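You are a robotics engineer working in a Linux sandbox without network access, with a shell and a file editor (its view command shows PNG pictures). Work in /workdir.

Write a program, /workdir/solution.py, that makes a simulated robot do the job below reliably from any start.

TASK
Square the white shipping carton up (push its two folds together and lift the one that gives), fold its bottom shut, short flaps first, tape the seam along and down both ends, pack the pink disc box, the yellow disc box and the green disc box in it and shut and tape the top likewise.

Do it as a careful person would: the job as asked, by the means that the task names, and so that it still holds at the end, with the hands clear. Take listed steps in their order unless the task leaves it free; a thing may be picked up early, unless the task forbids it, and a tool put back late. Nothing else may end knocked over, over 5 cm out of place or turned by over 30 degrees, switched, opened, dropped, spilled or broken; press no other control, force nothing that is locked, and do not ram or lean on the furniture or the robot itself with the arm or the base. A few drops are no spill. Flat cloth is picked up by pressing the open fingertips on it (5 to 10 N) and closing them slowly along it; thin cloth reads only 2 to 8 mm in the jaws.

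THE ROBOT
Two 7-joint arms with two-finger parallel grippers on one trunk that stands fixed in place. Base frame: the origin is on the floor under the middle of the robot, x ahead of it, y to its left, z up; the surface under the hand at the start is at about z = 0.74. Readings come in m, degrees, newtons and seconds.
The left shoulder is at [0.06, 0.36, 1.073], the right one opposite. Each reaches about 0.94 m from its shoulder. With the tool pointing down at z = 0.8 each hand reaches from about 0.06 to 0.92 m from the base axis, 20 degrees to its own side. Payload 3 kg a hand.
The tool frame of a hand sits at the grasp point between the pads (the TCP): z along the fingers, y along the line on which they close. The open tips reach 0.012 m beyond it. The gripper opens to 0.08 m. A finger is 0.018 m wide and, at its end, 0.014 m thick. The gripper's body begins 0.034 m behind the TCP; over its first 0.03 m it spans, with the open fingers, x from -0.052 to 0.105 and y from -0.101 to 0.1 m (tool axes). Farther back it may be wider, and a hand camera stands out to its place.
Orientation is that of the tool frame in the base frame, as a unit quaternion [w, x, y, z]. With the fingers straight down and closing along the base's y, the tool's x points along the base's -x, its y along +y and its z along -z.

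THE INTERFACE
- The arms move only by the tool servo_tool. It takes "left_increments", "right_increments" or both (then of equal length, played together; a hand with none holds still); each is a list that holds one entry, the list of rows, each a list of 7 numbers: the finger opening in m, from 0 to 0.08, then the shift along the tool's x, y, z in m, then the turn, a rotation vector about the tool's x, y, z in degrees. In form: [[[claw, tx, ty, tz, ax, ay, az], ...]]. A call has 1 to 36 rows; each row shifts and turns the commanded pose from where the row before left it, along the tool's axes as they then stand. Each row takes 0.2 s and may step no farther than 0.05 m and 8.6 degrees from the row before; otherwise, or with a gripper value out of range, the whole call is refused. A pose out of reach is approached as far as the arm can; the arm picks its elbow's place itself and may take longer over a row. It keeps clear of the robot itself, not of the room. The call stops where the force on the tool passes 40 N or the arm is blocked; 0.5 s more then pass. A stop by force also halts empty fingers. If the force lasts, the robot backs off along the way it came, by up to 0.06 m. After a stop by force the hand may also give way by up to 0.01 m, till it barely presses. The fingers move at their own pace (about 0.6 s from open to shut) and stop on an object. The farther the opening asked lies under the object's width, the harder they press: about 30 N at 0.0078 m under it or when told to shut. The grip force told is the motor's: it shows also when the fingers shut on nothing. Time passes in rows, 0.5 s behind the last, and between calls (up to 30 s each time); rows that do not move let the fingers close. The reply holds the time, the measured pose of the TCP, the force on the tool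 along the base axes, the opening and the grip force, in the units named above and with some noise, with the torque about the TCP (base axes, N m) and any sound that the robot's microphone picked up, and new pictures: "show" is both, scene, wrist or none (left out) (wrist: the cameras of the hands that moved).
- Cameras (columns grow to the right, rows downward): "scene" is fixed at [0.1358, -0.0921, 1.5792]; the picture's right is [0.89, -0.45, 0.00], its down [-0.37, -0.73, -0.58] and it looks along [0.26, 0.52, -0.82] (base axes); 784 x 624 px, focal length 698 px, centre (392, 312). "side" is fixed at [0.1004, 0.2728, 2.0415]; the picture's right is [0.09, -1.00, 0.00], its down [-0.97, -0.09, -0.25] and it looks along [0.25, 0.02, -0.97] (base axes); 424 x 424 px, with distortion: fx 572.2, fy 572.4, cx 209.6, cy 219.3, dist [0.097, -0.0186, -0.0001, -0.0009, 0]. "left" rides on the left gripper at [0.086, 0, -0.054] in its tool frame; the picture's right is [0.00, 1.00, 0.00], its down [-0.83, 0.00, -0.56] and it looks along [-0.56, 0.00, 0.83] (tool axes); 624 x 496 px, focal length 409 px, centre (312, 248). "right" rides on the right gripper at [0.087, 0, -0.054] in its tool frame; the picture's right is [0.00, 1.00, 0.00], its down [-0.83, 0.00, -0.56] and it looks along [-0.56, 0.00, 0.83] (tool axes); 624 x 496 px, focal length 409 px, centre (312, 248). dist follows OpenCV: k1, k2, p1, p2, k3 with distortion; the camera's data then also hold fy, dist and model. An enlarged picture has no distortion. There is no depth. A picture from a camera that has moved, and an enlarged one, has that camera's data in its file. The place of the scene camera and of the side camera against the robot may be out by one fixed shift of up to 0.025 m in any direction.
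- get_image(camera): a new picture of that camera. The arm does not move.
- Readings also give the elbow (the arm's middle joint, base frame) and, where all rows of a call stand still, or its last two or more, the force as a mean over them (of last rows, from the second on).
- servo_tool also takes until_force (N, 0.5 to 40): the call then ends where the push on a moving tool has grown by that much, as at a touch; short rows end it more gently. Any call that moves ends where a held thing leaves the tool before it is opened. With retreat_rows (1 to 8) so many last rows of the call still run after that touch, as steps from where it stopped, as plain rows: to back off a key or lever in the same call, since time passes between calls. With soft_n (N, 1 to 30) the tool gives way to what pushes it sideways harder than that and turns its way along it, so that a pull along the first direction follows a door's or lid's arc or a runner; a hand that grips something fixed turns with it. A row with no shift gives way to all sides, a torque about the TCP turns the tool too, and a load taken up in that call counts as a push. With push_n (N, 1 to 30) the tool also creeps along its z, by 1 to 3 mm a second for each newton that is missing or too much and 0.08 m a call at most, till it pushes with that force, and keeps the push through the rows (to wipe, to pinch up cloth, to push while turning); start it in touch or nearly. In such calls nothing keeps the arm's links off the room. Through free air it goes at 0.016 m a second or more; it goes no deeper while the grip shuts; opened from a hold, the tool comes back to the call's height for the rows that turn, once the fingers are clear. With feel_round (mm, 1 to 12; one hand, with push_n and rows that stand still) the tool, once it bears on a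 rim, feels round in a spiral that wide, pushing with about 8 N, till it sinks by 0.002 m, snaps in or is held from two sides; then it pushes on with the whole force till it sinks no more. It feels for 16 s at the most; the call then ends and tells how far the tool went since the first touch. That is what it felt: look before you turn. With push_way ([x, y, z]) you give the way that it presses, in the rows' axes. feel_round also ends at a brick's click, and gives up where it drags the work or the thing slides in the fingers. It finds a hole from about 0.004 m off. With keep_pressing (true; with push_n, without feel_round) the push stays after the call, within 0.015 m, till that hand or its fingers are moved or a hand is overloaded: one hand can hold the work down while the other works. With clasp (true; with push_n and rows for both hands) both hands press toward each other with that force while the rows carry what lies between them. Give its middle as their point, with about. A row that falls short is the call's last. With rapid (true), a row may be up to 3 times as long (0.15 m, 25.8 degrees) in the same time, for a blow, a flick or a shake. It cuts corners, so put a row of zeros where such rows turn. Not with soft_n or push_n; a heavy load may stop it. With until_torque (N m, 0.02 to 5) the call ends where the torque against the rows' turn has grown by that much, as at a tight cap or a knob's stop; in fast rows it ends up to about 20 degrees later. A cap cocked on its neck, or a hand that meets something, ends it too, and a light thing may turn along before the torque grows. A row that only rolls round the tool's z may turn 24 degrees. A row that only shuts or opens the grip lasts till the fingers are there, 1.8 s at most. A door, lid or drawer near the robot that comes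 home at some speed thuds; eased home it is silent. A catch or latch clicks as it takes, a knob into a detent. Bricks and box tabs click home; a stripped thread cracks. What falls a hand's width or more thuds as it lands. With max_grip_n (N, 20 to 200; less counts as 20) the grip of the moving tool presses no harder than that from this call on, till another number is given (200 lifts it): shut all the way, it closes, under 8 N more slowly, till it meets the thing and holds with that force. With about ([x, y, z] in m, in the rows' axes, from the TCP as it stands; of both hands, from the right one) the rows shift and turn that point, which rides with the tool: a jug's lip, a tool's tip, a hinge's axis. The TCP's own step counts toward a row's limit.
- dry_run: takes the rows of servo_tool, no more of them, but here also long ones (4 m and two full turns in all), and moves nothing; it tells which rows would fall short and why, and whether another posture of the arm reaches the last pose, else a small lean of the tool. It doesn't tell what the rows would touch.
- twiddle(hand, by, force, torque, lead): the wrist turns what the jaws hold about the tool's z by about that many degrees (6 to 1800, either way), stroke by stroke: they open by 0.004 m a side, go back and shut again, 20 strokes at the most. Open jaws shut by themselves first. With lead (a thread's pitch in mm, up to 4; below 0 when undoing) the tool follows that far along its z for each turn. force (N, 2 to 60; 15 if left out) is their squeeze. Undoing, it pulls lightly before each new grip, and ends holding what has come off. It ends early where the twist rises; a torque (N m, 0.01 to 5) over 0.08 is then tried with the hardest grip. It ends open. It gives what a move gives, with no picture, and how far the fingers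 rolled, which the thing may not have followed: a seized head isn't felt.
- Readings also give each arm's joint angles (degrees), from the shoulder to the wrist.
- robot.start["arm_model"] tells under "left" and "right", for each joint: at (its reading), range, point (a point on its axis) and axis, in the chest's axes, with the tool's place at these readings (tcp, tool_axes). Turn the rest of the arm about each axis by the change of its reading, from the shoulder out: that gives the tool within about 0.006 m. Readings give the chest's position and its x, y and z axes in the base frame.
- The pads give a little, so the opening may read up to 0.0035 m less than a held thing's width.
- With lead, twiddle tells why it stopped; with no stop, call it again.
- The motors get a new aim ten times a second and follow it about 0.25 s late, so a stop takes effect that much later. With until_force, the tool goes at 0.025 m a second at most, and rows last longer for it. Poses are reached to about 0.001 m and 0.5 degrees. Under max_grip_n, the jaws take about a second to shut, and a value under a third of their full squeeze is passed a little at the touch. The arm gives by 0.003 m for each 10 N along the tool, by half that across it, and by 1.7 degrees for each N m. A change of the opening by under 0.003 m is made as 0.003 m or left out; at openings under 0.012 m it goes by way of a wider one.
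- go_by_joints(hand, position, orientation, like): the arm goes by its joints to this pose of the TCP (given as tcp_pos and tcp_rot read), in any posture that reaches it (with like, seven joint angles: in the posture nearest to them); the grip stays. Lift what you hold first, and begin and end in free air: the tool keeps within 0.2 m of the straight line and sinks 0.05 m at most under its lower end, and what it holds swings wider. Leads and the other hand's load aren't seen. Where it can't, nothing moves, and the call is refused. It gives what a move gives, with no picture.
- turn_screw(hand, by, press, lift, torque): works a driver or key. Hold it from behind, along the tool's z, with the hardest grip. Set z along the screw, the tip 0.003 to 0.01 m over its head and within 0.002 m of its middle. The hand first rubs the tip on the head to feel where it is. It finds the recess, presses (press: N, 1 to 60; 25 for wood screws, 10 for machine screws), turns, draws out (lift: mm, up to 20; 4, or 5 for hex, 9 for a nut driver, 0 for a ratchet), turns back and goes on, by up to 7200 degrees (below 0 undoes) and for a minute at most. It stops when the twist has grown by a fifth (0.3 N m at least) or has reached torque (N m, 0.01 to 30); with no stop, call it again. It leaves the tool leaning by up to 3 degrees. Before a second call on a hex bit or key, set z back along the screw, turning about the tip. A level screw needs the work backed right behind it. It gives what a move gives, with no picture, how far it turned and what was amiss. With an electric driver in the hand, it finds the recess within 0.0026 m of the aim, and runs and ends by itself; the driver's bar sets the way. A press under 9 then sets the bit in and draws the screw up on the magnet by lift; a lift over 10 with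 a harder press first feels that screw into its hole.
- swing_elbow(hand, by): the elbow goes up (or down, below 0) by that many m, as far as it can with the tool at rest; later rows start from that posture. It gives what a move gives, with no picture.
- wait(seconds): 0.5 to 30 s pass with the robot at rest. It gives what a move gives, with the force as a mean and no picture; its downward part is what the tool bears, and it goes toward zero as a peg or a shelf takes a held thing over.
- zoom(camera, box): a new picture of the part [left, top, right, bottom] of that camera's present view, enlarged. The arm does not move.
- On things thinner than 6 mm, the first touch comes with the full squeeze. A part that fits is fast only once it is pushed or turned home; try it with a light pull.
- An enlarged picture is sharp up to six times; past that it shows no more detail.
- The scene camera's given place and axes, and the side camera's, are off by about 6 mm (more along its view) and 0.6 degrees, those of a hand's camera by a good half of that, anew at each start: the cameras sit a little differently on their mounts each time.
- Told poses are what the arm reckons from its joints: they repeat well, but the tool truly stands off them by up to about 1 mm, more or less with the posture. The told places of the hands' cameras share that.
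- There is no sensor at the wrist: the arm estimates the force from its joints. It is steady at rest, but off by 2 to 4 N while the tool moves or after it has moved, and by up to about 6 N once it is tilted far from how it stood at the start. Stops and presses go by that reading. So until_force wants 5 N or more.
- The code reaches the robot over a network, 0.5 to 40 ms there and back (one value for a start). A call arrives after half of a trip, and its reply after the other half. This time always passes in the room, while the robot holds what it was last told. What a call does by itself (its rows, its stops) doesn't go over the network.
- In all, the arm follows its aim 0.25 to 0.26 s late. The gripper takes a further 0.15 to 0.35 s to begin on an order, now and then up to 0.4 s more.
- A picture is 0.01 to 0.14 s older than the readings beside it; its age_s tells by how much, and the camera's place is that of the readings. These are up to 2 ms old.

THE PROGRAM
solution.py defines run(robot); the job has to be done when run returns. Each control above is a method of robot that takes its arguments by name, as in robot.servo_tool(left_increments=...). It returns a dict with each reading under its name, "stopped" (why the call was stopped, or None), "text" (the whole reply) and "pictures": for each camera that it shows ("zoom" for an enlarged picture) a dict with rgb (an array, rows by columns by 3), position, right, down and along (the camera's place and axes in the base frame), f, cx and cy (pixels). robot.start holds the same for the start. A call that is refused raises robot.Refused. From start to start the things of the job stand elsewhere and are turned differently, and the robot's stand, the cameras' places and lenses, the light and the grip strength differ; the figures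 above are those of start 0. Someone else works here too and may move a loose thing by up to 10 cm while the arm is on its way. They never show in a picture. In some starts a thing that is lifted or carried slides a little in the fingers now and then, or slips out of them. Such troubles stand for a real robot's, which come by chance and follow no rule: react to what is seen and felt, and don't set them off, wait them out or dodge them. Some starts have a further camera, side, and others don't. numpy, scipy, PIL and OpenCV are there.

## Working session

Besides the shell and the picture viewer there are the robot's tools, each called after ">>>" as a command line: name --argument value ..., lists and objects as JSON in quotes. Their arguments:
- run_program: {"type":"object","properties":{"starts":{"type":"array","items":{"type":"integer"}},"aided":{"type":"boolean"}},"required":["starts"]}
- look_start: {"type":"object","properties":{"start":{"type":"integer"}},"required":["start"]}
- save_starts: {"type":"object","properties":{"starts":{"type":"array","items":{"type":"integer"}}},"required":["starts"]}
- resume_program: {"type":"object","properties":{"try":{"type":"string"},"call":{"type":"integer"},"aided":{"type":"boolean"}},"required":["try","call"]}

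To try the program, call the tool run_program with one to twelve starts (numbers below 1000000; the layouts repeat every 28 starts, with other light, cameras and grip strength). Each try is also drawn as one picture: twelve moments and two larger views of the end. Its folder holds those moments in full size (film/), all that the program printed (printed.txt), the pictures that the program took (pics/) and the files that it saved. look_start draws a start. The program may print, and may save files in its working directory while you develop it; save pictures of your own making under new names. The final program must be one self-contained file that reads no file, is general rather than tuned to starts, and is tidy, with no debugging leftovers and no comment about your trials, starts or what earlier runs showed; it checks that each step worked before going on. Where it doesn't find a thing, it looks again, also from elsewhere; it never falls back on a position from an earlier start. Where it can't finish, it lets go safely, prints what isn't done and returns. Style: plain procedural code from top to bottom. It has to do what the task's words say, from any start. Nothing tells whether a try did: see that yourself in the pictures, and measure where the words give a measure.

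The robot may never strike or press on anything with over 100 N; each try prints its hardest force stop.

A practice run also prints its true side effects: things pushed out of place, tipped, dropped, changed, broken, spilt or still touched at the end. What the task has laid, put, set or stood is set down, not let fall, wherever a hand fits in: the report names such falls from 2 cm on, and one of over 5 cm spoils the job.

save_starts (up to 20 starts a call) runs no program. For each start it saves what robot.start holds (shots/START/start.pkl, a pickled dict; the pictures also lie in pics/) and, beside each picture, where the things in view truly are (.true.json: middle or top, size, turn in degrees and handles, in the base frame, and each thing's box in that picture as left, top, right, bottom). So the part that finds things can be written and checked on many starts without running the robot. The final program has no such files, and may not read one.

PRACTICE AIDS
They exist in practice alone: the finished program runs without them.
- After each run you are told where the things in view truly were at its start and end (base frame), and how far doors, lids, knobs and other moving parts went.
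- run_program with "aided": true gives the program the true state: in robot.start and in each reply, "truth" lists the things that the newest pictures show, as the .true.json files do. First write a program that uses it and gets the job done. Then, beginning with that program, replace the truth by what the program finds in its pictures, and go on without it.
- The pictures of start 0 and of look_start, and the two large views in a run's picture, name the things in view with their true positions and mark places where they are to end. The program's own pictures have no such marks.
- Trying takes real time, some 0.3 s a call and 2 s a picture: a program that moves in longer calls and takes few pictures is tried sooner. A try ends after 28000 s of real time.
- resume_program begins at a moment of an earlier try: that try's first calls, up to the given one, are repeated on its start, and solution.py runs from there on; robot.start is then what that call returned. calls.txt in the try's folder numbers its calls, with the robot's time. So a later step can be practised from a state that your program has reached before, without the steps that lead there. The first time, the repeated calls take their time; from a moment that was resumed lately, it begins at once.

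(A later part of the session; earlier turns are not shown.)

```bash
cd /workdir; cat src/core.py
```

```text
import re

import cv2
import numpy as np
from scipy.optimize import least_squares
from scipy.spatial.transform import Rotation

X, Y, Z = np.eye(3)
HANDS = ('left', 'right')
SIDE = {'left': 1, 'right': -1}
TABLE = 0.74
TIP = np.array([0, 0, 0.012])
EYE = np.array([0.0865, 0, -0.054])
S = {}


class Snag(Exception):
    """A step did not work out."""


# ---------------------------------------------------------------- geometry

def sin(degrees):
    return np.sin(np.radians(degrees))


def cos(degrees):
    return np.cos(np.radians(degrees))


def unit(v):
    return np.array(v, float) / np.linalg.norm(v)


def rot(axis, degrees):
    return Rotation.from_rotvec(unit(axis) * np.radians(degrees)).as_matrix()


def heading(degrees):
    return np.array([cos(degrees), sin(degrees), 0])


def azimuth(v):
    return np.degrees(np.arctan2(v[1], v[0]))


def wrap(degrees, period=360):
    return (degrees + period / 2) % period - period / 2


def turn_between(R0, R1):
    return Rotation.from_matrix(R0.T @ R1).as_rotvec(degrees=True)


def frame(z, x):
    """Axes with this z, and x as near to the given one as can be."""
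    z = unit(z)
    x = unit(x - z * (x @ z))
    return np.column_stack([x, np.cross(z, x), z])


def leaning(way, degrees):
    """The direction that leans from straight down toward a level way."""
    return way * sin(degrees) - Z * cos(degrees)


def tip_at(point, R, opening, tip=TIP):
    """The hand pose that puts a point of the fingers (tool axes) at a place."""
    return point - R @ np.array(tip), R, opening


def raised(pose, by):
    return (pose[0] + by * Z,) + tuple(pose[1:])


def between(start, path, step, turn):
    """The poses at even steps from start through each pose of the path, as a list per leg."""
    legs = []
    for end in path:
        by = turn_between(start[1], end[1])
        count = int(np.ceil(max(np.linalg.norm(end[0] - start[0]) / step, np.linalg.norm(by) / turn, 1e-6) - 1e-9))
        legs.append((start, end, by, max(count, 1)))
        start = end
    return legs


def along(leg, share):
    start, end, by, _ = leg
    return start[0] + (end[0] - start[0]) * share, start[1] @ Rotation.from_rotvec(by * share, degrees=True).as_matrix()


# ---------------------------------------------------------------- moving the hands

def measured(hand):
    w, x, y, z = S['reply'][hand + '_tcp_rot']
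    return np.array(S['reply'][hand + '_tcp_pos']), Rotation.from_quat([x, y, z, w]).as_matrix()


def force(hand):
    return np.array(S['reply'][hand + '_ft_force'])


def jaws(hand):
    return S['reply'][hand + '_gripper_width']


def joints(hand):
    return np.array(S['reply'][hand + '_joint angles'], float)


def take_reply(reply):
    S['reply'] = reply
    for line in re.findall(r'heard: (.*)', reply['text']):
        S['heard'] += re.findall(r'[a-z]+', line)
    return reply


def sync(hand):
    S[hand] = measured(hand) + (S[hand][2],)


def servo(left=None, right=None, step=0.04, turn=8, hold=0, **options):
    """Leads the hands through their poses (place, axes, opening), leg by leg together. Tells why it stopped."""
    paths = {h: p if isinstance(p, list) else [p] for h, p in zip(HANDS, (left, right)) if p is not None}
    count = max(len(p) for p in paths.values())
    legs = {h: between(S[h], p + p[-1:] * (count - len(p)), step, turn) for h, p in paths.items()}
    poses = {h: [S[h]] for h in paths}
    for k in range(count):
        rows = max(legs[h][k][3] for h in paths)
        for h in paths:
            poses[h] += [along(legs[h][k], (i + 1) / rows) + (legs[h][k][1][2],) for i in range(rows)]
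    for h in paths:
        poses[h] += poses[h][-1:] * hold
    for first in range(0, len(poses[h]) - 1, 36):
        rows = {}
        for h in paths:
            part = poses[h][first:first + 37]
            rows[h + '_increments'] = [[[float(v) for v in (b[2], *(a[1].T @ (b[0] - a[0])), *turn_between(a[1], b[1]))]
                                        for a, b in zip(part, part[1:])]]
            S[h] = part[-1]
        reply = take_reply(S['robot'].servo_tool(**rows, **options))
        trace(paths)
        if reply['stopped'] or 'commanded pose' in reply['text'] or 'push_n' in options:
            for h in paths:
                sync(h)
        if reply['stopped']:
            return reply['stopped']
    return None


def work(left=None, right=None, **options):
    """A move that may touch things, and must get to its end."""
    stopped = servo(left, right, **options)
    if stopped:
        raise Snag('a move was stopped: ' + stopped)


def move(left=None, right=None, **options):
    """A move through free air; what it misses its end by is made good."""
    work(left, right, **options)
    for hand, path in zip(HANDS, (left, right)):
        for attempt in range(3):
            aim, (place, axes) = S[hand], measured(hand)
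            if path is None or np.linalg.norm(aim[0] - place) < 0.002 and np.linalg.norm(turn_between(aim[1], axes)) < 0.8:
                break
            if attempt == 2:
                if np.linalg.norm(aim[0] - place) > 0.01:
                    sync(hand)
                    raise Snag('the %s hand does not reach its place' % hand)
            else:
                sync(hand)
                work(**{hand: aim}, step=0.02, turn=4, hold=1)


def shifted(hand, by):
    return (S[hand][0] + by,) + S[hand][1:]


def set_jaws(hand, opening):
    work(**{hand: S[hand][:2] + (opening,)}, hold=3)
    return jaws(hand)


def pause(seconds):
    take_reply(S['robot'].wait(seconds=seconds))


# ---------------------------------------------------------------- choosing the arms' postures

BALL_RADII = np.array([.075, .075, .065, .065, .065, .065, .05, .05, .05, .06, .055, .055, .055, .038, .038, .038, .028, .02])
HAND_BALLS = 13
TOOL_BALLS = np.array([[0, 0, -.245], [0, 0, -.2], [0, 0, -.15], [0, -.068, -.07], [0, 0, -.07], [0, .068, -.07],
                       [.093, 0, -.068], [0, 0, -.005]])


def arm_chain(hand, Q):
    """Tool places, tool axes, joint points and joint axes for a batch of joint readings."""
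    model = S['arms'][hand]
    R, t, points, axes = np.tile(np.eye(3), (len(Q), 1, 1)), np.tile(S['chest'], (len(Q), 1)), [], []
    for i in range(7):
        axis, point = unit(model['axis'][i]), np.array(model['point'][i])
        points.append(R @ point + t)
        axes.append(R @ axis)
        Ri = Rotation.from_rotvec((Q[:, i:i + 1] - model['at'][i]) * axis, degrees=True).as_matrix()
        t, R = t + np.einsum('nij,nj->ni', R, point - Ri @ point), R @ Ri
    return R @ np.array(model['tcp']) + t, R @ np.array(model['tool_axes']).T, np.stack(points, 1), np.stack(axes, 1)


def arm_balls(hand, Q):
    """The middles of the balls that cover the arm, from the upper arm to the fingers."""
    p, R, points, axes = arm_chain(hand, Q)
    shoulder, upper, elbow, wrist = (points[:, i] for i in (1, 2, 3, 4))
    balls = [(shoulder + upper) / 2, upper, elbow + 0.05 * axes[:, 3], elbow - 0.05 * axes[:, 3]]
    forearm = SIDE[hand] * axes[:, 4]
    balls += [wrist + back * forearm for back in (0.3, 0.2)]
    balls += [wrist + back * forearm - 0.085 * axes[:, 5] for back in (0.13, 0.06, 0)] + [wrist]
    return np.concatenate([np.stack(balls, 1), p[:, None] + TOOL_BALLS @ R.transpose(0, 2, 1)], 1)


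def arm_solve(hand, Q, place, axes, rounds):
    """Moves each posture to the pose by the least joint motion, as the servo does."""
    for left in range(rounds, -1, -1):
        p, R, points, joint_axes = arm_chain(hand, Q)
        miss = np.hstack([place - p, 0.3 * Rotation.from_matrix(axes @ R.transpose(0, 2, 1)).as_rotvec()])
        if not left:
            return Q, np.linalg.norm(miss, axis=1)
        J = np.concatenate([np.cross(joint_axes, p[:, None] - points), 0.3 * joint_axes], 2)
        dq = (J @ np.linalg.solve(J.transpose(0, 2, 1) @ J + 1e-4 * np.eye(6), miss[..., None]))[..., 0]
        Q = Q + np.degrees(dq / np.maximum(1, np.abs(dq).max(1, keepdims=True) / 0.4))


def shortfall(room, wanted):
    return np.clip(1 - room / wanted, 0, None) ** 2


def posture_cost(hand, Q, other):
    """Grows near the joints' ends, the room's wall, the things on the table and the other arm's balls."""
    low, high = np.array(S['arms'][hand]['range']).T
    low[3] = 25
    margin = np.minimum(Q - low, high - Q)
    cost = shortfall(margin, 25).sum(1) + 20 * (margin.min(1) < 2) + 0.5 * (Q[:, 2] / 90) ** 2
    balls = arm_balls(hand, Q)
    normal, distance = S['wall']
    cost += 6 * shortfall((distance - balls @ normal - BALL_RADII).min(1), 0.05)
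    cost += 3 * shortfall((balls[..., 2] - BALL_RADII)[:, :HAND_BALLS].min(1) - TABLE - 0.08, 0.05)
    cost += 0.3 * shortfall(balls[:, 2:4, 2].mean(1) - 1.0, 0.3)
    gaps = np.linalg.norm(balls[:, :, None] - other, axis=3) - BALL_RADII[:, None] - BALL_RADII
    gaps[..., HAND_BALLS:, HAND_BALLS:] = 1
    return cost + 4 * shortfall(gaps.min((1, 2)), 0.06)


def follow(hand, Q, path, other):
    """The worst cost of each posture as the servo leads it along the path, and the postures at the path's poses.
    The other arm's balls are given for each pose, or once if it stands still."""
    other = np.broadcast_to(other, (len(path),) + other.shape[1:])
    worst, track = posture_cost(hand, Q, other[0]), [Q]
    for k, leg in enumerate(between(path[0], path[1:], 0.04, 10)):
        for i in range(leg[3]):
            share, before = (i + 1) / leg[3], Q
            Q, miss = arm_solve(hand, Q, *along(leg, share), 3)
            jump = np.clip(np.abs(Q - before).max(1) / 22 - 1, 0, None)
            cost = posture_cost(hand, Q, other[k] * (1 - share) + other[k + 1] * share)
            worst = np.maximum(worst, cost + 1000 * miss * (miss > 0.001) + 3 * jump)
        track.append(Q)
    return worst, np.stack(track, 1)


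def postures(hand, pose):
    """A spread of the postures that reach a pose."""
    low, high = np.array(S['arms'][hand]['range']).T
    spread = (-60, -30, 0, 30, 60)
    Q = np.array([joints(hand)] + [[a, 25, b, 120, c, 55, 0] for a in spread for b in spread for c in (-110, -40, 40, 110)])
    twist = Rotation.from_matrix(arm_chain(hand, Q)[1].transpose(0, 2, 1) @ pose[1]).as_quat()
    Q[:, 6] -= SIDE[hand] * np.degrees(2 * np.arctan2(twist[:, 2], twist[:, 3]))
    Q, miss = arm_solve(hand, Q, pose[0], pose[1], 20)
    Q = wrap(Q - (low + high) / 2) + (low + high) / 2
    Q = Q[(miss < 0.001) & (Q > low).all(1) & (Q < high).all(1)]
    return Q[np.unique(np.round(Q / 8), axis=0, return_index=True)[1]]


def other_arm(hand):
    other = HANDS[hand == 'left']
    return arm_balls(other, joints(other)[None])


def plan(hand, path, other):
    """The ways to get over the path's first pose, the best first: (rank, postures along the path, whether by the joints)."""
    path = [above(path[0])] + path
    now, standing, Q = joints(hand)[None], other_arm(hand), postures(hand, path[0])
    at_rest = posture_cost(hand, now, standing[0])[0]
    way, track = follow(hand, now, [S[hand], path[0]], standing)
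    start, ways = measured(hand)[0], np.zeros(len(Q))
    for share in np.linspace(0.1, 0.9, 7) if len(Q) else ():
        midway = now + (Q - now) * share
        place = arm_chain(hand, midway)[0]
        stray = np.linalg.norm(place - start - (path[0][0] - start) * share, axis=1)
        sunk = min(start[2], path[0][0][2]) - place[:, 2]
        ways = np.maximum(ways, posture_cost(hand, midway, standing[0]) + 2 * (stray > 0.18) + 2 * (sunk > 0.045))
    effort = np.append(0.25 + 0.07 * (np.abs(Q - now)[:, :6].sum(1) / 90) ** 2, 0)
    cost, tracks = follow(hand, np.vstack([Q, track[:, -1]]), path, other)
    rank = cost + effort + 0.7 * np.clip(np.append(ways, way) - np.maximum(cost, at_rest), 0, None)
    return [(rank[k], tracks[k], k < len(Q)) for k in np.argsort(rank) if rank[k] < 15]


def clear_height(axes):
    """How high the tool must be, turned this way, for the whole hand to pass over all that stands on the table."""
    return S['tallest'] + 0.07 - ((TOOL_BALLS @ axes.T)[:, 2] - BALL_RADII[-len(TOOL_BALLS):]).min()


def above(pose):
    return raised(pose, max(0, clear_height(pose[1]) - pose[0][2]))


def rise(*hands):
    low = {h: above(S[h]) for h in hands if above(S[h])[0][2] > S[h][0][2] + 0.005}
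    if low:
        work(**low)


def travel(hand, pose, ways):
    """Takes the first of these ways that the robot will go. Gives the postures planned from there on."""
    x, y, z, w = Rotation.from_matrix(pose[1]).as_quat()
    for rank, track, by_joints in ways[:6]:
        if by_joints:
            try:
                reply = take_reply(S['robot'].go_by_joints(hand=hand, position=pose[0].tolist(), like=track[0].tolist(),
                                                           orientation=[float(v) for v in (w, x, y, z)]))
            except S['robot'].Refused:
                continue
            sync(hand)
            if reply['stopped']:
                raise Snag('a move was stopped: ' + reply['stopped'])
        move(**{hand: pose})
        trace_plan(hand, rank, by_joints, track)
        return track
    raise Snag('the %s arm has no posture for the next move' % hand)


def reach(hand, path):
    """Takes the hand over the path's first pose, in a posture that suits the whole path."""
    rise(hand)
    travel(hand, above(path[0]), plan(hand, path, other_arm(hand)))


def reach_both(*choices):
    """Likewise for both hands and two paths that are gone in step. Of several such pairs it takes the easiest, and tells which."""
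    rise(*HANDS)
    found = []
    for k, (left, right) in enumerate(choices):
        leaving = np.vstack([other_arm('left')] + [other_arm('left') - 5 * Y] * len(left))
        for way in plan('left', left, leaving)[:4]:
            found += [(way[0] + second[0], k, way) for second in plan('right', right, arm_balls('left', way[1]))[:1]]
    if not found:
        raise Snag('the arms have no postures for the next move')
    found.sort(key=lambda entry: entry[0])
    best = found[0][1]
    left, right = choices[best]
    track = travel('left', above(left[0]), [way for _, k, way in found if k == best])
    travel('right', above(right[0]), plan('right', right, arm_balls('left', track)))
    return best


def looking(target, way, slope, distance):
    """The hand pose whose camera sees the target along a level way, so many degrees downward."""
    axes = frame(leaning(way, 56 - slope), -way)
    return target - distance * leaning(way, 90 - slope) - axes @ EYE, axes, 0.08


def reach_one_of(hand, paths):
    """Takes the hand over the first pose of the first path that is easy for the arm, or else of the easiest. Tells which."""
    rise(hand)
    found = []
    for k, path in enumerate(paths):
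        found += [(ways[0][0] + 0.2 * k, k, ways) for ways in [plan(hand, path, other_arm(hand))] if ways]
        if found and found[-1][0] < 1.5:
            break
    if not found:
        raise Snag('the %s arm has no posture for the next move' % hand)
    _, best, ways = min(found, key=lambda entry: entry[:2])
    travel(hand, above(paths[best][0]), ways)
    return best


def park(*hands):
    """Each hand goes to its own side, from where it looks at the work."""
    rise(*hands)
    for hand in hands:
        views = [(55, 54, 0.46), (40, 50, 0.48), (25, 42, 0.52), (15, 35, 0.6)]
        reach_one_of(hand, [[looking(S['place'] + 0.14 * Z, rot(Z, -aside * SIDE[hand]) @ S['ahead'], slope, distance)]
                            for aside, slope, distance in views])


def begin(robot):
    S.update(robot=robot, heard=[], casts={}, arms=robot.start['arm_model'], chest=np.array(robot.start['chest position']))
    S.update(wall=(Y, 0.54), tallest=1.01, ahead=X, place=np.array([0.55, 0.12, TABLE]))
    take_reply(robot.start)
    for hand in HANDS:
        S[hand] = measured(hand) + (min(jaws(hand), 0.08),)
```

```bash
cd /workdir; cat src/see.py
```

```text
# ---------------------------------------------------------------- pictures

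WOOD = np.array([0.14, 0.23])
# Each paint: the middle of its log(red / green) and log(green / blue), and how far they stray.
PAINTS = {'wood': (0.14, 0.23, 0.06, 0.09), 'white': (-0.01, -0.02, 0.07, 0.08), 'pink': (0.27, 0.01, 0.09, 0.09),
          'yellow': (0.11, 0.5, 0.08, 0.12), 'green': (-0.26, 0.2, 0.11, 0.08), 'orange': (0.38, 0.64, 0.13, 0.22),
          'red': (0.85, 0.05, 0.35, 0.16)}


def prepare(camera, picture):
    """A view: the camera's data, and the picture as two hues and a lightness.
    A camera's colour cast is the one under which its first picture shows the most white together with the most wood."""
    logs = np.log(cv2.GaussianBlur(picture['rgb'].astype(np.float32), (0, 0), 0.7) + 8)
    tone = np.dstack([logs[..., 0] - logs[..., 1], logs[..., 1] - logs[..., 2], logs.mean(2) - np.percentile(logs.mean(2), 70)])
    if camera not in S['casts']:
        hues, bins = tone[tone[..., 2] > -0.4][:, :2], np.linspace(-0.255, 0.255, 52)
        white, wood = (cv2.GaussianBlur(np.histogram2d(*(hues - paint).T, bins)[0], (0, 0), 2) for paint in (0, WOOD))
        S['casts'][camera] = np.array(np.unravel_index((wood * np.sqrt(white)).argmax(), wood.shape)) * 0.01 - 0.25
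    tone[..., :2] -= S['casts'][camera]
    if camera in HANDS:
        tone[378:] = np.nan
    told = np.array(picture['position']), np.column_stack([picture[k] for k in ('right', 'down', 'along')])
    return mounted(dict(camera=camera, told=told, f=picture['f'], centre=np.array([picture['cx'], picture['cy']]) - 0.5,
                        tone=tone), S['mounts'])


def mounted(view, mounts):
    """The view as it truly stands, given how far each hand's camera is shifted and turned on its mount."""
    mount = mounts[HANDS.index(view['camera'])] if view['camera'] in HANDS else np.zeros(6)
    origin, axes = view['told']
    return dict(view, origin=origin + axes @ mount[:3], axes=axes @ Rotation.from_rotvec(mount[3:], degrees=True).as_matrix())


def project(view, points):
    seen = (points - view['origin']) @ view['axes']
    return view['centre'] + view['f'] * seen[..., :2] / np.maximum(seen[..., 2:], 1e-3)


def lookup(image, pixels):
    """The image's values at the pixels, nan outside it."""
    flat = pixels.reshape(-1, 2).astype(np.float32)
    padded = np.pad(flat, ((0, -len(flat) % 1024), (0, 0))).reshape(-1, 1024, 2)
    values = cv2.remap(image, padded, None, cv2.INTER_LINEAR, borderValue=(np.nan,) * 3)
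    return values.reshape(padded.size // 2, -1)[:len(flat)].reshape(pixels.shape[:-1] + image.shape[2:])


def likeness(tone, paint):
    a, b, da, db = PAINTS[paint]
    return 1 / (1 + (((tone[..., 0] - a) / da) ** 2 + ((tone[..., 1] - b) / db) ** 2) ** 2)


def find_table(views):
    """The table's direction, its near edge and its edge along the wall, from where its wood shows."""
    x, y = np.meshgrid(np.arange(0.1, 1.15, 0.005), np.arange(-0.8, 0.8, 0.005), indexing='ij')
    cells = np.dstack([x, y, np.full_like(x, TABLE)])
    tones = [lookup(view['tone'], project(view, cells)) for view in views]
    wood = np.any([(likeness(tone, 'wood') > 0.4) & (tone[..., 2] > -0.8) for tone in tones], 0)
    cells = cells[cv2.morphologyEx(np.uint8(wood), cv2.MORPH_OPEN, np.ones((9, 9))) > 0]
    if len(cells) < 2000:
        raise Snag('the table is not seen')
    found = []
    for yaw in np.arange(-60, 60.1, 0.5):
        ahead, left = cells @ heading(yaw), cells @ heading(yaw + 90)
        near, far_left = np.percentile(ahead, 0.3), np.percentile(left, 99.7)
        found.append((np.exp((near - ahead) / 0.03).sum() + np.exp((left - far_left) / 0.03).sum(), yaw, near, far_left))
    return max(found)[1:]


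# ---------------------------------------------------------------- shapes: painted flat faces, in a thing's own axes

LENGTH, WIDTH, DEPTH, FLAP = 0.1015, 0.0715, 0.1, 0.07
BOX = np.array([0.038, 0.016, 0.038])
HUB = np.array([0.0375, 0.0095, 0.0525])
COLOURS = ('pink', 'yellow', 'green')


def panel(paint, middle, a, b):
    return paint, middle + np.array([a + b, b - a, -a - b, a - b])


def block(paint, middle, half):
    x, y, z = np.diag(half)
    return [panel(paint, middle + c, a, b) for c, a, b in ((z, x, y), (x, y, z), (-x, y, z), (y, x, z), (-y, x, z))]


def disc(paint, middle, radius):
    return paint, middle + radius * np.array([heading(a) for a in range(0, 360, 20)])


def box_shape(colour, half=BOX):
    return lambda: block(colour, half[2] * Z, half)


def gun_shape():
    """The handle, the tape roll and its hub. The gun's x points from the handle to the roller."""
    return block('red', np.array([-0.087, -0.018, 0.0285]), (0.065, 0.0095, 0.016)) + [
        disc('orange', HUB, 0.0545), disc('red', HUB + 0.001 * Z, 0.037)]


def leaflet_shape():
    up = 0.1485 * (cos(63) * X + sin(63) * Z)
    return [panel('white', up, up, 0.21 * Y)]


def flat_shape():
    """The flat carton's upper layer: the short wall on the left, the long one on the right, and their flaps."""
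    return [panel('white', np.array([x, y, z]), deep * X, (half - 0.003 * (x != 0)) * Y)
            for y, z, half in ((0.1003, 0.0086, 0.07), (-0.07, 0.0115, 0.1003))
            for x, deep in ((-0.085, 0.035), (0, 0.05), (0.085, 0.035))]


def carton_shape(lying, shut):
    """The opened carton, standing or lying with its mouth toward -x, its other end shut or not.
    Its pose goes on with its skew and with how far the mouth's flaps are folded in: the short ones, then the long ones."""
    def shape(skew, *angles):
        if lying:
            mouth, long, wide = -X, rot(X, -skew) @ Z, Y
            rim = LENGTH * long[2] * Z + DEPTH / 2 * mouth
        else:
            mouth, long, wide = Z, X, heading(90 - skew)
            rim = (DEPTH + (0.001 if shut else FLAP)) * Z
        faces = [panel('white', rim - DEPTH * mouth, LENGTH * long, WIDTH * wide)] * shut
        walls = [(k * LENGTH * long, WIDTH * wide, 0.0035) for k in (1, -1)] + [(k * WIDTH * wide, LENGTH * long, 0) for k in (1, -1)]
        for (out, side, drop), angle in zip(walls, angles):
            inward, narrow = -unit(out - unit(side) * (out @ unit(side))), side - 0.0042 * unit(side)
            flap = FLAP / 2 * (cos(angle) * mouth + sin(angle) * inward)
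            faces += [panel('white', rim + out - (DEPTH + drop) / 2 * mouth, (DEPTH - drop) / 2 * mouth, side),
                      panel('white', rim + out - drop * mouth + flap, flap, narrow)]
            faces += [panel('white', rim + out - (DEPTH + FLAP / 2) * mouth, FLAP / 2 * mouth, narrow)] * (not shut)
        return faces
    return shape


def placed(points, pose):
    """Points of a thing in the base frame; its pose is x, y and its turn."""
    return points @ rot(Z, pose[2]).T + (pose[0], pose[1], TABLE)


def faces_at(shape, pose):
    return [(paint, placed(corners, pose)) for paint, corners in shape(*pose[3:])]


def hidden(view, points, faces):
    rays, covered = points - view['origin'], np.zeros(len(points), bool)
    for _, corners in faces:
        sides = np.roll(corners, -1, 0) - corners
        normal = np.cross(sides[0], sides[1])
        share = (corners[0] - view['origin']) @ normal / (rays @ normal + 1e-15)
        inward = np.cross(normal, sides)
        covered |= (share < 0.999) & ((view['origin'] + share[:, None] * rays) @ inward.T > (corners * inward).sum(1)).all(1)
    return covered


# ---------------------------------------------------------------- fitting shapes to views

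def edge_marks(faces):
    """Marks along all edges: the two corners that each lies between, how far along, and its face."""
    marks, first = [], 0
    for k, (_, corners) in enumerate(faces):
        for i, side in enumerate(np.roll(corners, -1, 0) - corners):
            count = int(np.ceil(np.linalg.norm(side) / 0.009))
            marks += [(first + i, first + (i + 1) % len(corners), (j + 0.5) / count, k) for j in range(count)]
        first += len(corners)
    return [np.array(column) for column in zip(*marks)]


def mark_points(faces, marks):
    corners = np.vstack([corners for _, corners in faces])
    sides = corners[marks[1]] - corners[marks[0]]
    return corners[marks[0]] + marks[2][:, None] * sides, sides


def match_edges(view, faces, marks, reach):
    """For the marks in view: their numbers, their outward normals, the best edge within so many pixels, and how clear it is."""
    points, sides = mark_points(faces, marks)
    inner = np.array([corners.mean(0) for _, corners in faces])[marks[3]] - points
    inner = points + 0.003 * inner / np.linalg.norm(inner, axis=1, keepdims=True)
    pixels = project(view, points)
    tangents = project(view, points + 0.01 * sides) - pixels
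    tangents /= np.linalg.norm(tangents, axis=1, keepdims=True) + 1e-9
    normals = tangents[:, ::-1] * (1, -1)
    normals *= np.where(((pixels - project(view, inner)) * normals).sum(1, keepdims=True) < 0, -1, 1)
    steps = np.arange(-reach - 4, reach + 3)
    lines = pixels[:, None] + steps[:, None] * normals[:, None]
    tone = np.mean([lookup(view['tone'], lines + k * tangents[:, None]) for k in (-1.5, 0, 1.5)], 0)
    seen = np.flatnonzero(~np.isnan(tone).any((1, 2)) & ~hidden(view, inner, faces))
    tone = tone[seen]
    slope = np.linalg.norm((tone[:, 4:] - tone[:, 2:-2]) * (1.3, 1.3, 1), axis=2)
    before, here, after = slope[:, :-2], slope[:, 1:-1], slope[:, 2:]
    paints = np.array([paint for paint, _ in faces])[marks[3][seen]]
    painted = np.zeros(here.shape)
    for paint in set(paints):
        painted[paints == paint] = likeness(tone[paints == paint, 1:2 * reach + 2], paint)
    clear = here ** 2 / (here ** 2 + S.get('g0',0.08) ** 2) * (0.2 + 0.8 * painted) * (here >= before) * (here >= after)
    best = (np.arange(len(seen)), (clear * np.exp(-(steps[4:-2] / (reach + 1)) ** 2)).argmax(1))
    shift = best[1] - reach + np.clip((after - before)[best] / (2 * (2 * here - before - after)[best] + 1e-6), -0.5, 0.5)
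    return seen, normals[seen], pixels[seen] + shift[:, None] * normals[seen], clear[best]


def agreement(views, shape, pose, reach=2):
    """A score for how well the shape's edges in view lie on edges, and the share of them that do."""
    faces = faces_at(shape, pose)
    clear = np.concatenate([match_edges(view, faces, edge_marks(faces), reach)[3] for view in views])
    return (clear - S.get('base',0.35)).sum(), clear.sum() / max(len(clear), 30)


def pull_onto_edges(state, spread, prior, sights, reaches):
    """Changes the state till shapes' edges lie on those in the views. sights(state) lists views, each with a shape's faces.
    The state is taken to be within the spread of the prior, or of where it stands if there is none."""
    marks = [edge_marks(faces) for _, faces in sights(state)]
    for reach in reaches:
        matches = [match_edges(view, faces, mark, reach) for (view, faces), mark in zip(sights(state), marks)]
        weights = np.concatenate([match[3] for match in matches]) / 8

        def misses(at):
            return np.concatenate([((project(view, mark_points(faces, mark)[0][seen]) - pixels) * normals).sum(1)
                                   for (view, faces), mark, (seen, normals, pixels, _) in zip(sights(at), marks, matches)])

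        miss, change = misses(state), np.zeros(len(state))
        J = np.column_stack([(misses(state + step / 50) - miss) * 50 for step in np.diag(spread)])
        for width in (reach, reach * 0.7, reach * 0.5, reach * 0.4):
            weighted = J.T * weights / (1 + ((miss + J @ change) / width) ** 2) ** 2
            change = -np.linalg.solve(weighted @ J + np.eye(len(state)), weighted @ miss + np.nan_to_num((state - prior) / spread))
        state = state + change * spread
    return state


def refine(views, shape, pose, reaches=(14, 9, 6, 4, 3)):
    spread = np.array([0.02, 0.02, 10, 2, 4, 4, 4, 4][:len(pose)])
    return pull_onto_edges(np.array(pose, float), spread, np.r_[[np.nan] * 3, pose[3:]],
                           lambda at: [(view, faces) for faces in [faces_at(shape, at)] for view in views], reaches)


def calibrate(views, things):
    """Finds the mounts of the hands' cameras under which all views agree on the things, each a shape and its pose."""
    def sights(state):
        shapes = [faces_at(shape, pose) for (shape, _), pose in zip(things, state[12:].reshape(-1, 3))]
        return [(view, faces) for view in [mounted(view, state[:12].reshape(2, 6)) for view in views] for faces in shapes]

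    state = np.concatenate([*S['mounts'], *(pose for _, pose in things)])
    spread = np.array(([0.002] * 3 + [0.22] * 3) * 2 + [0.02, 0.02, 10] * len(things))
    state = pull_onto_edges(state, spread, np.r_[np.zeros(12), state[12:] * np.nan], sights, (10, 8, 6, 4, 3, 3))
    S['mounts'] = state[:12].reshape(2, 6)
    return state[12:].reshape(-1, 3)


def spots_on(faces):
    return [(paint, corners.mean(0) + share * (corner - corners.mean(0)))
            for paint, corners in faces for corner in corners[::len(corners) // 4] for share in (0.45, 0.85)]


def search(views, spots, places, turns, count=5):
    """The places and turns, well apart, at which a thing's spots (paint, point) show their paints best."""
    scores = np.zeros((len(turns), len(places)))
    for view, paint in [(view, paint) for view in views for paint in {paint for paint, _ in spots}]:
        shows = cv2.GaussianBlur(likeness(view['tone'], paint) * (view['tone'][..., 2] > -1.5), (0, 0), 1.5) - 0.3
        points = np.array([point for name, point in spots if name == paint])
        for k, turn in enumerate(turns):
            scores[k] += np.nansum(lookup(shows, project(view, places[:, None] + points @ rot(Z, turn).T)), 1)
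    poses = []
    for _ in range(count):
        k, i = np.unravel_index(scores.argmax(), scores.shape)
        poses.append([*places[i, :2], turns[k]])
        scores[np.ix_(np.abs(wrap(turns - turns[k])) < 25, np.linalg.norm(places - places[i], axis=1) < 0.035)] = -np.inf
    return poses


def best_fit(views, shape, poses):
    """The best of the poses once refined, after nudges that get it off any wrong edges."""
    def best(tries):
        return max((refine(views, shape, at) for at in tries), key=lambda at: agreement(views, shape, at))

    pose = best(poses)
    nudges = [np.r_[0.014 * heading(pose[2] + a)[:2], 0] for a in (0, 90, 180, 270)] + [(0, 0, a) for a in (-9, 0, 9)]
    return best([np.r_[pose[:3] + nudge, pose[3:]] for nudge in nudges])


def fit_flaps(views, shape, pose):
    """Tries each flap at all its angles, the long ones first, as they cover the others."""
    for k in (6, 7, 4, 5):
        tries = [np.r_[pose[:k], angle, pose[k + 1:]] for angle in np.r_[pose[k], -80:91:6]]
        pose = max(tries, key=lambda at: agreement(views, shape, at, 3)[0] - 3 * (at[k] != pose[k]))
    return refine(views, shape, pose, (6, 4, 3))


def table_places(step, near=0.0, far=0.62):
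    a, b = np.meshgrid(np.arange(near, far, step), np.arange(0, 1.0, step))
    return S['corner'] + a.reshape(-1, 1) * S['inward'] - b.reshape(-1, 1) * np.cross(Z, S['inward'])


def wood_at(xs, ys):
    return [('wood', np.array([x, y, 0])) for x in xs for y in ys]


# For each thing: its shape, the spots to search for, its period of turn, and the least share of its edges that must be found.
KINDS = {colour: (box_shape(colour), spots_on(box_shape(colour)()), 180, 0.45) for colour in COLOURS}
KINDS['leaflet'] = leaflet_shape, [('white', np.array([z / 2, y, z])) for z in (0.015, 0.06) for y in np.linspace(-0.19, 0.19, 7)] \
    + wood_at([-0.02], np.linspace(-0.2, 0.2, 7)) + wood_at([0.01], [-0.235, 0.235]), 360, 0.5
KINDS['flat carton'] = flat_shape, spots_on(flat_shape()) + 2 * wood_at([-0.14, 0.14], [-0.15, -0.05, 0.05, 0.15]) \
    + 2 * wood_at([-0.1, 0, 0.1], [-0.19, 0.19]), 360, 0.4
KINDS['tape gun'] = gun_shape, spots_on(gun_shape()[::6]) + [('orange', HUB + 0.046 * heading(a)) for a in range(0, 360, 45)], 360, 0.45


def spot(name, views):
    """The pose of a thing, if the views show it anywhere."""
    shape, spots, period, least = KINDS[name]
    pose = best_fit(views, shape, search(views, spots, table_places(0.013), np.arange(0, period, 10), 6))
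    S['q'] = agreement(views, shape, pose)[1]
    return pose if agreement(views, shape, pose)[1] >= least else None
```

```bash
cd /workdir; cat src/paths.py src/room.py t5.py
```

```text
# ---------------------------------------------------------------- the hands' paths, for a carton that lies or stands at a pose

def smooth(keys, steps):
    """The rows of keys, with so many put between them that no column changes by more than its step."""
    keys, rows = np.array(keys, float), []
    for a, b in zip(keys, keys[1:]):
        count = max(1, int(np.ceil((np.abs(b - a) / steps).max())))
        rows += [a + (b - a) * (i + 1) / count for i in range(count)]
    return [keys[0]] + rows


def site(pose, height=0.0):
    """The point so high over a pose, and the ways ahead and to the left there."""
    return placed(height * Z, pose), heading(pose[2]), heading(pose[2] + 90)


def rim_height(packed):
    return DEPTH + (0.001 if packed else FLAP)


def fold_poses(flat, opened, lean, squeeze, shift):
    """Both hands on the folds, the sleeve opened and its lower long wall leaning by so many degrees on the edge that stays down."""
    middle, _, left = site(flat)
    apex = middle + (shift - 0.03) * left
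    first = apex + (0.2 * cos(lean) - squeeze / 2) * left + (0.2 * sin(lean) + 0.004) * Z
    second = apex - (0.14 * cos(opened - lean) - squeeze / 2) * left + (0.14 * sin(opened - lean) + 0.003) * Z
    return (tip_at(first, frame(leaning(-left, max(0, opened - lean - 22)), -left), 0.04, (0.009, 0, 0.0085)),
            tip_at(second, frame(leaning(left, max(0, lean - 48)), -left), 0.04, (-0.009, 0, 0.005)))


def fold_paths(flat, keys, steps=(4, 3, 0.0033, 0.01)):
    return [list(path) for path in zip(*(fold_poses(flat, *key) for key in smooth(keys, steps)))]


OPENING = [(2, 0, -0.02, 0), (2, 0, 0.02, 0), (6, 0, 0.026, 0), (12, 0, 0.022, 0), (20, 0, 0.016, 0), (45, 25, 0.01, 0),
           (90, 53, 0.004, 0.02), (128, 68, 0.003, 0.04)]
EASING = [OPENING[-1], (105, 72, 0.002, 0.1), (85, 72, 0, 0.12), (72, 70, -0.004, 0.12)]


def standing_path(lying, place, shut):
    """The right hand pinches a long flap of the lying carton, and turns it up about its middle on the way to its place."""
    middle, ahead, left = site(lying, LENGTH * cos(lying[3]))
    up = rot(ahead, -lying[3]) @ Z
    pinch = middle - WIDTH * left + 0.062 * up - (DEPTH / 2 + FLAP - 0.018) * ahead
    grip = frame(ahead * cos(25) - up * sin(25), up)

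    def carried(share, height):
        turn = rot(Z, wrap(place[2] - lying[2]) * share) @ rot(left, 90 * share) @ rot(ahead, lying[3] * share)
        centre = middle + (site(place)[0] - middle) * share
        return np.array([*centre[:2], TABLE + height]) + turn @ (pinch - middle), turn @ grip, 0.0

    def lowest(share):
        return LENGTH * cos(90 * share) + (rim_height(shut) - DEPTH / 2) * sin(90 * share)

    swing = [carried(0, lowest(0) + 0.025)] + [carried(s, lowest(s) + 0.025) for s in np.linspace(0.1, 1, 10)]
    return [(pinch - 0.05 * ahead, grip, 0.06), (pinch, grip, 0.06)] + swing + [carried(1, lowest(1))]


def short_flap_path(pose, packed, end, deepest):
    """Shut fingers behind the short flap at an end. The hand is turned so that its camera misses the long flap."""
    rim, ahead, _ = site(pose, rim_height(packed) - 0.0035)
    inward, path = -end * ahead, []
    aside = np.cross(inward, Z)
    for angle in range(-20, deepest + 1, 5):
        axes = rot(aside, 15 + 15 * np.clip(angle / 90, 0, 1)) @ frame(-Z, aside * cos(24) - inward * sin(24))
        flap, behind = sin(angle) * inward + cos(angle) * Z, sin(angle) * Z - cos(angle) * inward
        path.append(tip_at(rim - LENGTH * inward + 0.05 * flap + 0.016 * behind + 0.01 * aside, axes, 0.0, (0, 0, 0.003)))
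    return path


LONG_FLAP_WAY = [(0.002, 0.069), (0.014, 0.061), (0.026, 0.05), (0.038, 0.035), (0.046, 0.022), (0.048, 0.0085)]
SPREAD_FLAP_WAY = [(-0.09, 0.032), (-0.055, 0.032), (-0.035, 0.048), (-0.016, 0.062)]
SPREADING_WAY = [(0.017, 0.052), (0, 0.051), (-0.02, 0.045), (-0.035, 0.031), (-0.045, 0.01), (-0.045, -0.014)]


def long_flap_paths(pose, packed, spread):
    """The left hand's pose on the short flaps with its way from there, and each hand's way over its long flap."""
    rim, _, left = site(pose, rim_height(packed))
    way = (SPREAD_FLAP_WAY if spread else [(-0.03, 0.069)]) + LONG_FLAP_WAY
    lefts, rights = ([tip_at(rim + (WIDTH - inward) * out + height * Z, frame(leaning(-out, 45), out), 0.08)
                      for inward, height in way] for out in (left, -left))
    keeping = tip_at(rim + 0.038 * left - 0.006 * Z, frame(-Z, left), 0.08)
    return [keeping, raised(keeping, 0.1), raised(lefts[0], 0.11 - way[0][1])], lefts, rights


def spreading_paths(pose):
    rim, _, left = site(pose, rim_height(True))
    return [[tip_at(rim + (WIDTH - inward) * out + height * Z, frame(leaning(-out, 15), out), 0.0)
             for inward, height in SPREADING_WAY] for out in (left, -left)]


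ROLLER = np.array([0.141, -0.0505, 0.029])
GRIP = np.array([-0.035, -0.0185, 0.031]), frame(leaning(X, 12), -X)
DOWN = -0.048


def gun_grasp(gun, opening):
    return placed(GRIP[0], gun), rot(Z, gun[2]) @ GRIP[1], opening


def rolling(top, ahead, way, height, lean):
    """The hand pose that puts the roller's axle so far toward the seam's near end and so high over it, the gun leaning that way."""
    right = np.cross(ahead, Z)
    axes = rot(right, lean) @ np.column_stack([-Z, ahead, right])
    return top - way * ahead + height * Z + axes @ (GRIP[0] - ROLLER), axes @ GRIP[1], 0.0


def taping_path(pose, packed):
    """The right hand's way in outline, in step with holding_path."""
    top, ahead, _ = site(pose, rim_height(packed) + 0.0015)
    keys = [(-0.13, DOWN, -8), (-0.1, 0.01, -8)] + [(0, 0.01, -18)] * 6
    return [rolling(top, ahead, *key) for key in keys + [(0.1, 0.01, 36), (0.12, -0.01, 56), (0.115, DOWN, 56), (0.115, DOWN, 30)]]


def holding_path(pose, packed):
    """The left hand presses astride the seam at its near end, and later, out of the gun's way, beside the tape."""
    top, ahead, left = site(pose, rim_height(packed) - 0.0025)
    near = tip_at(top - 0.075 * ahead, frame(-Z, -ahead), 0.045)
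    side = tip_at(top + 0.03 * ahead + 0.052 * left, frame(leaning(-left, 40), left), 0.05, (0.009, 0, 0.012))
    return [near, raised(near, 0.06), (near[0] + 0.08 * Z + 0.17 * left + 0.02 * ahead, near[1], 0.05),
            (side[0] + 0.08 * Z + 0.08 * left,) + side[1:], raised(side, 0.02), side]


def clasp_poses(pose, place, tilt, lift, press):
    """Both hands with the edge of a pad on a long wall, as only the pads grip card; their other fingers are over the shut end.
    The carton is tilted toward its far end by so many degrees, and as far on its way to the place."""
    at = np.array(pose[:3]) + np.r_[np.subtract(place[:2], pose[:2]), wrap(place[2] - pose[2])] * tilt / 90
    middle, ahead, left = site(at, (DEPTH / 2 + FLAP) * cos(tilt) + (LENGTH + 0.0015) * sin(tilt) + lift)
    point, wrist = (rot(left, tilt) @ v for v in (0.022 * Z - 0.015 * ahead, sin(50) * Z - cos(50) * ahead))
    poses = []
    for inward in (-left, left):
        R = frame(inward * cos(33) - wrist * sin(33), np.cross(wrist, left))
        poses.append(tip_at(middle + point + (press - WIDTH - 0.0015) * inward, R, 0.08, (0, -0.04 * np.sign(R[:, 1] @ wrist), 0.012)))
    return poses


def tipping_paths(pose, place, press):
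    keys = [(tilt, 0.006) for tilt in range(0, 91, 10)] + [(90, -0.001)]
    return [list(path) for path in zip(*(clasp_poses(pose, place, *key, press) for key in keys))]


SLOTS = [(0.036, 0.027), (0.036, -0.027), (-0.036, 0)]
BOX_GRIP = 2 * BOX[2] - 0.005


def slot_pose(pose, slot):
    """The left hand holds a box, a little off its middle, on the carton's floor, with its camera inside the flaps."""
    return placed(np.array([*slot, 0.0062 + BOX_GRIP]), pose), frame(-Z, -np.sign(slot[0]) * heading(pose[2])), 0.0


# ---------------------------------------------------------------- room on the table

def lattice(*ranges):
    return np.stack(np.meshgrid(*ranges, indexing='ij'), -1).reshape(-1, len(ranges))


def outline(half_x, half_y, *heights):
    points = lattice(*(np.linspace(-half, half, 2 + int(half / 0.008)) for half in (half_x, half_y)), heights)
    return points[(np.abs(points[:, 0]) == half_x) | (np.abs(points[:, 1]) == half_y)]


HAND_BODY = np.vstack([outline(0.021, 0.102, -0.034, -0.09), lattice([-0.052], [-0.022, 0.022], [-0.045, -0.08]),
                       lattice([0.075, 0.111], [-0.019, 0.019], [-0.05, -0.085]),
                       [0.055 * heading(a) - back * Z for a in range(0, 360, 45) for back in (0.15, 0.22, 0.29)]])
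GUN_BODY = (np.array([HUB[:2] + 0.0545 * heading(a)[:2] for a in range(0, 360, 20)] + [(0.153, -0.05), (0.14, -0.063), (-0.153, -0.018)]))
GUN_BODY = (np.array([(x, y, z) for x, y in GUN_BODY for z in (0, 0.058)]) - GRIP[0]) @ GRIP[1]
# Blocks that hold each thing: middle and half sizes in its own axes, and how far it leans back.
BULK = {colour: [(BOX[2] * Z, BOX, 0)] for colour in COLOURS}
BULK['tape gun'] = [((0.0375, 0.0095, 0), (0.051, 0.051, 0.058), 0), ((-0.087, -0.018, 0), (0.067, 0.012, 0.046), 0),
                    ((0.115, -0.035, 0), (0.04, 0.028, 0.058), 0)]
BULK['leaflet'] = [((0.0445, 0, -0.0227), (0.05, 0.21, 0.297), 27)]
BULK['wall'] = [((0, 1.012, 0), (2, 1, 2), 0)]
BULK['carton'] = [((0, 0, 0), (LENGTH, WIDTH, 0.17), 0), ((0, 0, 0.125), (LENGTH, WIDTH + 0.062, 0.018), 0)]


def hand_points(*poses, holding=np.zeros((0, 3))):
    points = []
    for place, axes, opening in poses:
        fingers = [(x, y * (opening / 2 + thick), z) for x in (-0.009, 0.009) for y in (-1, 1)
                   for thick, z in ((0, 0.012), (0.014, 0.012), (0.02, -0.012), (0.025, -0.034))]
        points.append(place + np.vstack([fingers, HAND_BODY, holding]) @ axes.T)
    return np.vstack(points)


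def room(points, names):
    """How near the points (the last axis but one) come to these things; below 0 if they reach into one."""
    least = np.full(points.shape[:-2], 1.0)
    for name in names:
        pose = S['at'][name]
        for middle, half, lean in BULK[name]:
            beyond = np.abs((points - placed(np.array(middle), pose)) @ (rot(Z, pose[2]) @ rot(Y, lean))) - half
            least = np.minimum(least, (np.linalg.norm(np.maximum(beyond, 0), axis=-1) + np.minimum(beyond.max(-1), 0)).min(-1))
    return least


def spread_over(points, poses):
    """Points that belong to the pose (0, 0, 0), at each of these poses."""
    turns = Rotation.from_rotvec(poses[:, 2:3] * Z, degrees=True).as_matrix()
    return points @ turns.transpose(0, 2, 1) + (poses * (1, 1, 0))[:, None]


def crowding(points, poses):
    """Grows where the points, put at the poses, come near the things on the table."""
    points = np.unique(np.round(points / 0.004) * 0.004, axis=0)
    low, far = points[points[:, 2] < TABLE + 0.11], points[(points[:, 2] < TABLE + 0.3) & (points[:, 0] > 0.05)]
    gaps = [room(spread_over(low, poses), [name]) for name in COLOURS + ('tape gun',)] + [room(spread_over(far, poses), ['leaflet'])]
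    S['gaps'] = gaps
    return sum(5 * shortfall(gap, 0.025) + 0.5 * shortfall(gap, 0.06) for gap in gaps)


def overhang(points, poses):
    return 8 * shortfall(((spread_over(points, poses) - S['corner']) @ S['inward']).min(1), 0.025)


def strain(hand, path):
    """The least that a path asks of an arm, the other arm aside."""
    Q = postures(hand, path[0])
    return follow(hand, Q, path, np.full((1, len(BALL_RADII), 3), 9.0))[0].min() if len(Q) else np.inf


def cheapest(poses, costs, paths):
    """The pose at which its cost and the strain of the paths there, (hand, path) each, add up to the least."""
    best, least = None, 60
    for k in np.argsort(costs)[:500]:
        total = costs[k]
        if total > least - 0.3:
            break
        for hand, path in paths(poses[k]):
            total += strain(hand, path)
            if total > least:
                break
        else:
            best, least = poses[k], total
            S['dbg'] = '%.1f+%.1f gaps %s' % (costs[k], total - costs[k], I([g[k] * 1e3 for g in S['gaps']]))
    if best is None:
        raise Snag('there is no place on the table where the hands can do this')
    return best


def table_poses(step, turns):
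    ahead, left, turn = lattice(np.arange(0.06, 0.36, step), np.arange(-0.6, -0.28, step), turns).T
    places = S['corner'] + np.outer(ahead, S['inward']) + np.outer(left, np.cross(Z, S['inward']))
    return np.column_stack([places[:, :2], turn + azimuth(S['inward'])])


def choose_work_place():
    """Where the carton is to stand: on the table, with room for the hands and the gun, and within easy reach."""
    here, poses = np.zeros(3), table_poses(0.018, np.arange(-30, 31, 6))
    points = [hand_points(*taping_path(here, packed), holding=GUN_BODY) for packed in (False, True)]
    points += [hand_points(*sum(tipping_paths(here, here, -0.025), [])), hand_points(*short_flap_path(here, True, 1, 100)[::4]),
               hand_points(*sum(long_flap_paths(here, True, True), [])), placed(outline(0.15, WIDTH + 0.01, 0.04), here)]
    reach = np.hypot(*(poses[:, :2] - 0.52 * heading(13)[:2]).T)
    costs = crowding(np.vstack(points), poses) + overhang(outline(LENGTH, WIDTH, 0), poses) + 40 * reach ** 2

    def paths(pose):
        keeping, lefts, _ = long_flap_paths(pose, True, True)
        tipping = tipping_paths(pose, pose, 0)
        return [('right', taping_path(pose + off, True)) for off in ((0.008, 0, 4), (-0.008, 0, -4))] + [
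            ('left', keeping + lefts[::9]), ('right', standing_path(np.r_[pose + (0.008, 0, 4), 0], pose, True)[::3]),
            ('left', tipping[0][::3]), ('right', tipping[1][::3]), ('left', holding_path(pose, True))]
    return cheapest(poses, costs, paths)


def lying_pose(flat):
    """Where the carton that is squared up from this flat pose comes to lie."""
    return np.r_[placed(0.048 * Y, flat)[:2], flat[2], 16]


def choose_flat_place(flat, work):
    """Where the flat carton is to lie, so that the hands get at its folds and can take it on to the work place."""
    here, poses = np.zeros(3), np.vstack([flat, table_poses(0.015, np.arange(-35, 26, 5))])
    points = [hand_points(*sum(fold_paths(here, OPENING + EASING, (12, 9, 0.02, 0.03)), [])), placed(outline(0.12, 0.17, 0.01), here)]
    costs = crowding(np.vstack(points), poses) + overhang(outline(0.05, 0.15, 0), poses)
    costs += 40 * ((poses[:, :2] - work[:2]) ** 2).sum(1) + (wrap(poses[:, 2] - work[2]) / 40) ** 2
    costs[0] -= 1

    def paths(pose):
        folding = fold_paths(pose, OPENING + EASING, (30, 30, 1, 1))
        return [('right', standing_path(lying_pose(pose + (0.008, 0, 4)), work, False)[::3]), ('left', folding[0]), ('right', folding[1])]
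    return cheapest(poses, costs, paths)
import os; os.environ['OMP_NUM_THREADS']='1'; os.environ['OPENBLAS_NUM_THREADS']='1'
os.system('./mk.sh src/see.py src/paths.py src/room.py')
from geo import *
from lay import things
import pickle,time,sys
from multiprocessing import Pool
def setup(s):
    f=fresh(s); st=f.start; S['casts']={}; S['mounts']=np.zeros((2,6))
    V=[prepare(c,st['pictures'][c]) for c in ('scene','left','right')]
    yaw,near,left=find_table(V); S['inward']=heading(yaw); S['corner']=near*heading(yaw)+left*heading(yaw+90)+TABLE*Z; S['wall']=(heading(yaw+90),left+.012)
    T,B=things(s); A=S['at']={c:np.r_[b['centre'][:2],b['yaw']] for c,b in zip(COLOURS,B)}; A['wall']=np.r_[S['corner'][:2],yaw]
    sh,sp,_,_=KINDS['leaflet']; A['leaflet']=best_fit(V[1:],sh,search(V,sp,table_places(.013,.3,.65),yaw+np.arange(-25,26,5)))
    g=T.get('red tape gun'); sh,sp,_,_=KINDS['tape gun']
    A['tape gun']=np.r_[g['centre'][:2],g['yaw']] if g else best_fit(V[1:],sh,search(V,sp,table_places(.013),yaw+np.arange(-40,41,5)))
    c=T['white shipping carton']; A['flat carton']=np.r_[(np.array(c['centre'])+0.07*heading(c['yaw']))[:2],c['yaw']+90]
    return f
def job(s):
    setup(s); t=time.time(); A=S['at']; K=[1e3,1e3,1]; o='%2d leaf %s'%(s,I(A['leaflet']*K))
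    try:
        w=choose_work_place(); o+=' | work %s %s %.0fs'%(I(w*K),S['dbg'],time.time()-t); t=time.time()
        p=choose_flat_place(A['flat carton'],w); o+=' | flat %s>%s %s %.0fs'%(I(A['flat carton']*K),I(p*K),S['dbg'],time.time()-t)
        return o,dict(A,work=w,target=p)
    except Snag as e: return o+' none',dict(A)
if __name__=='__main__':
    L=[int(a) for a in sys.argv[1:]] or range(28)
    with Pool(2) as P: R=P.map(job,L,1)
    for o,_ in R: print(o)
    pickle.dump({s:r[1] for s,r in zip(L,R)},open('v/places.pkl','wb'))
```

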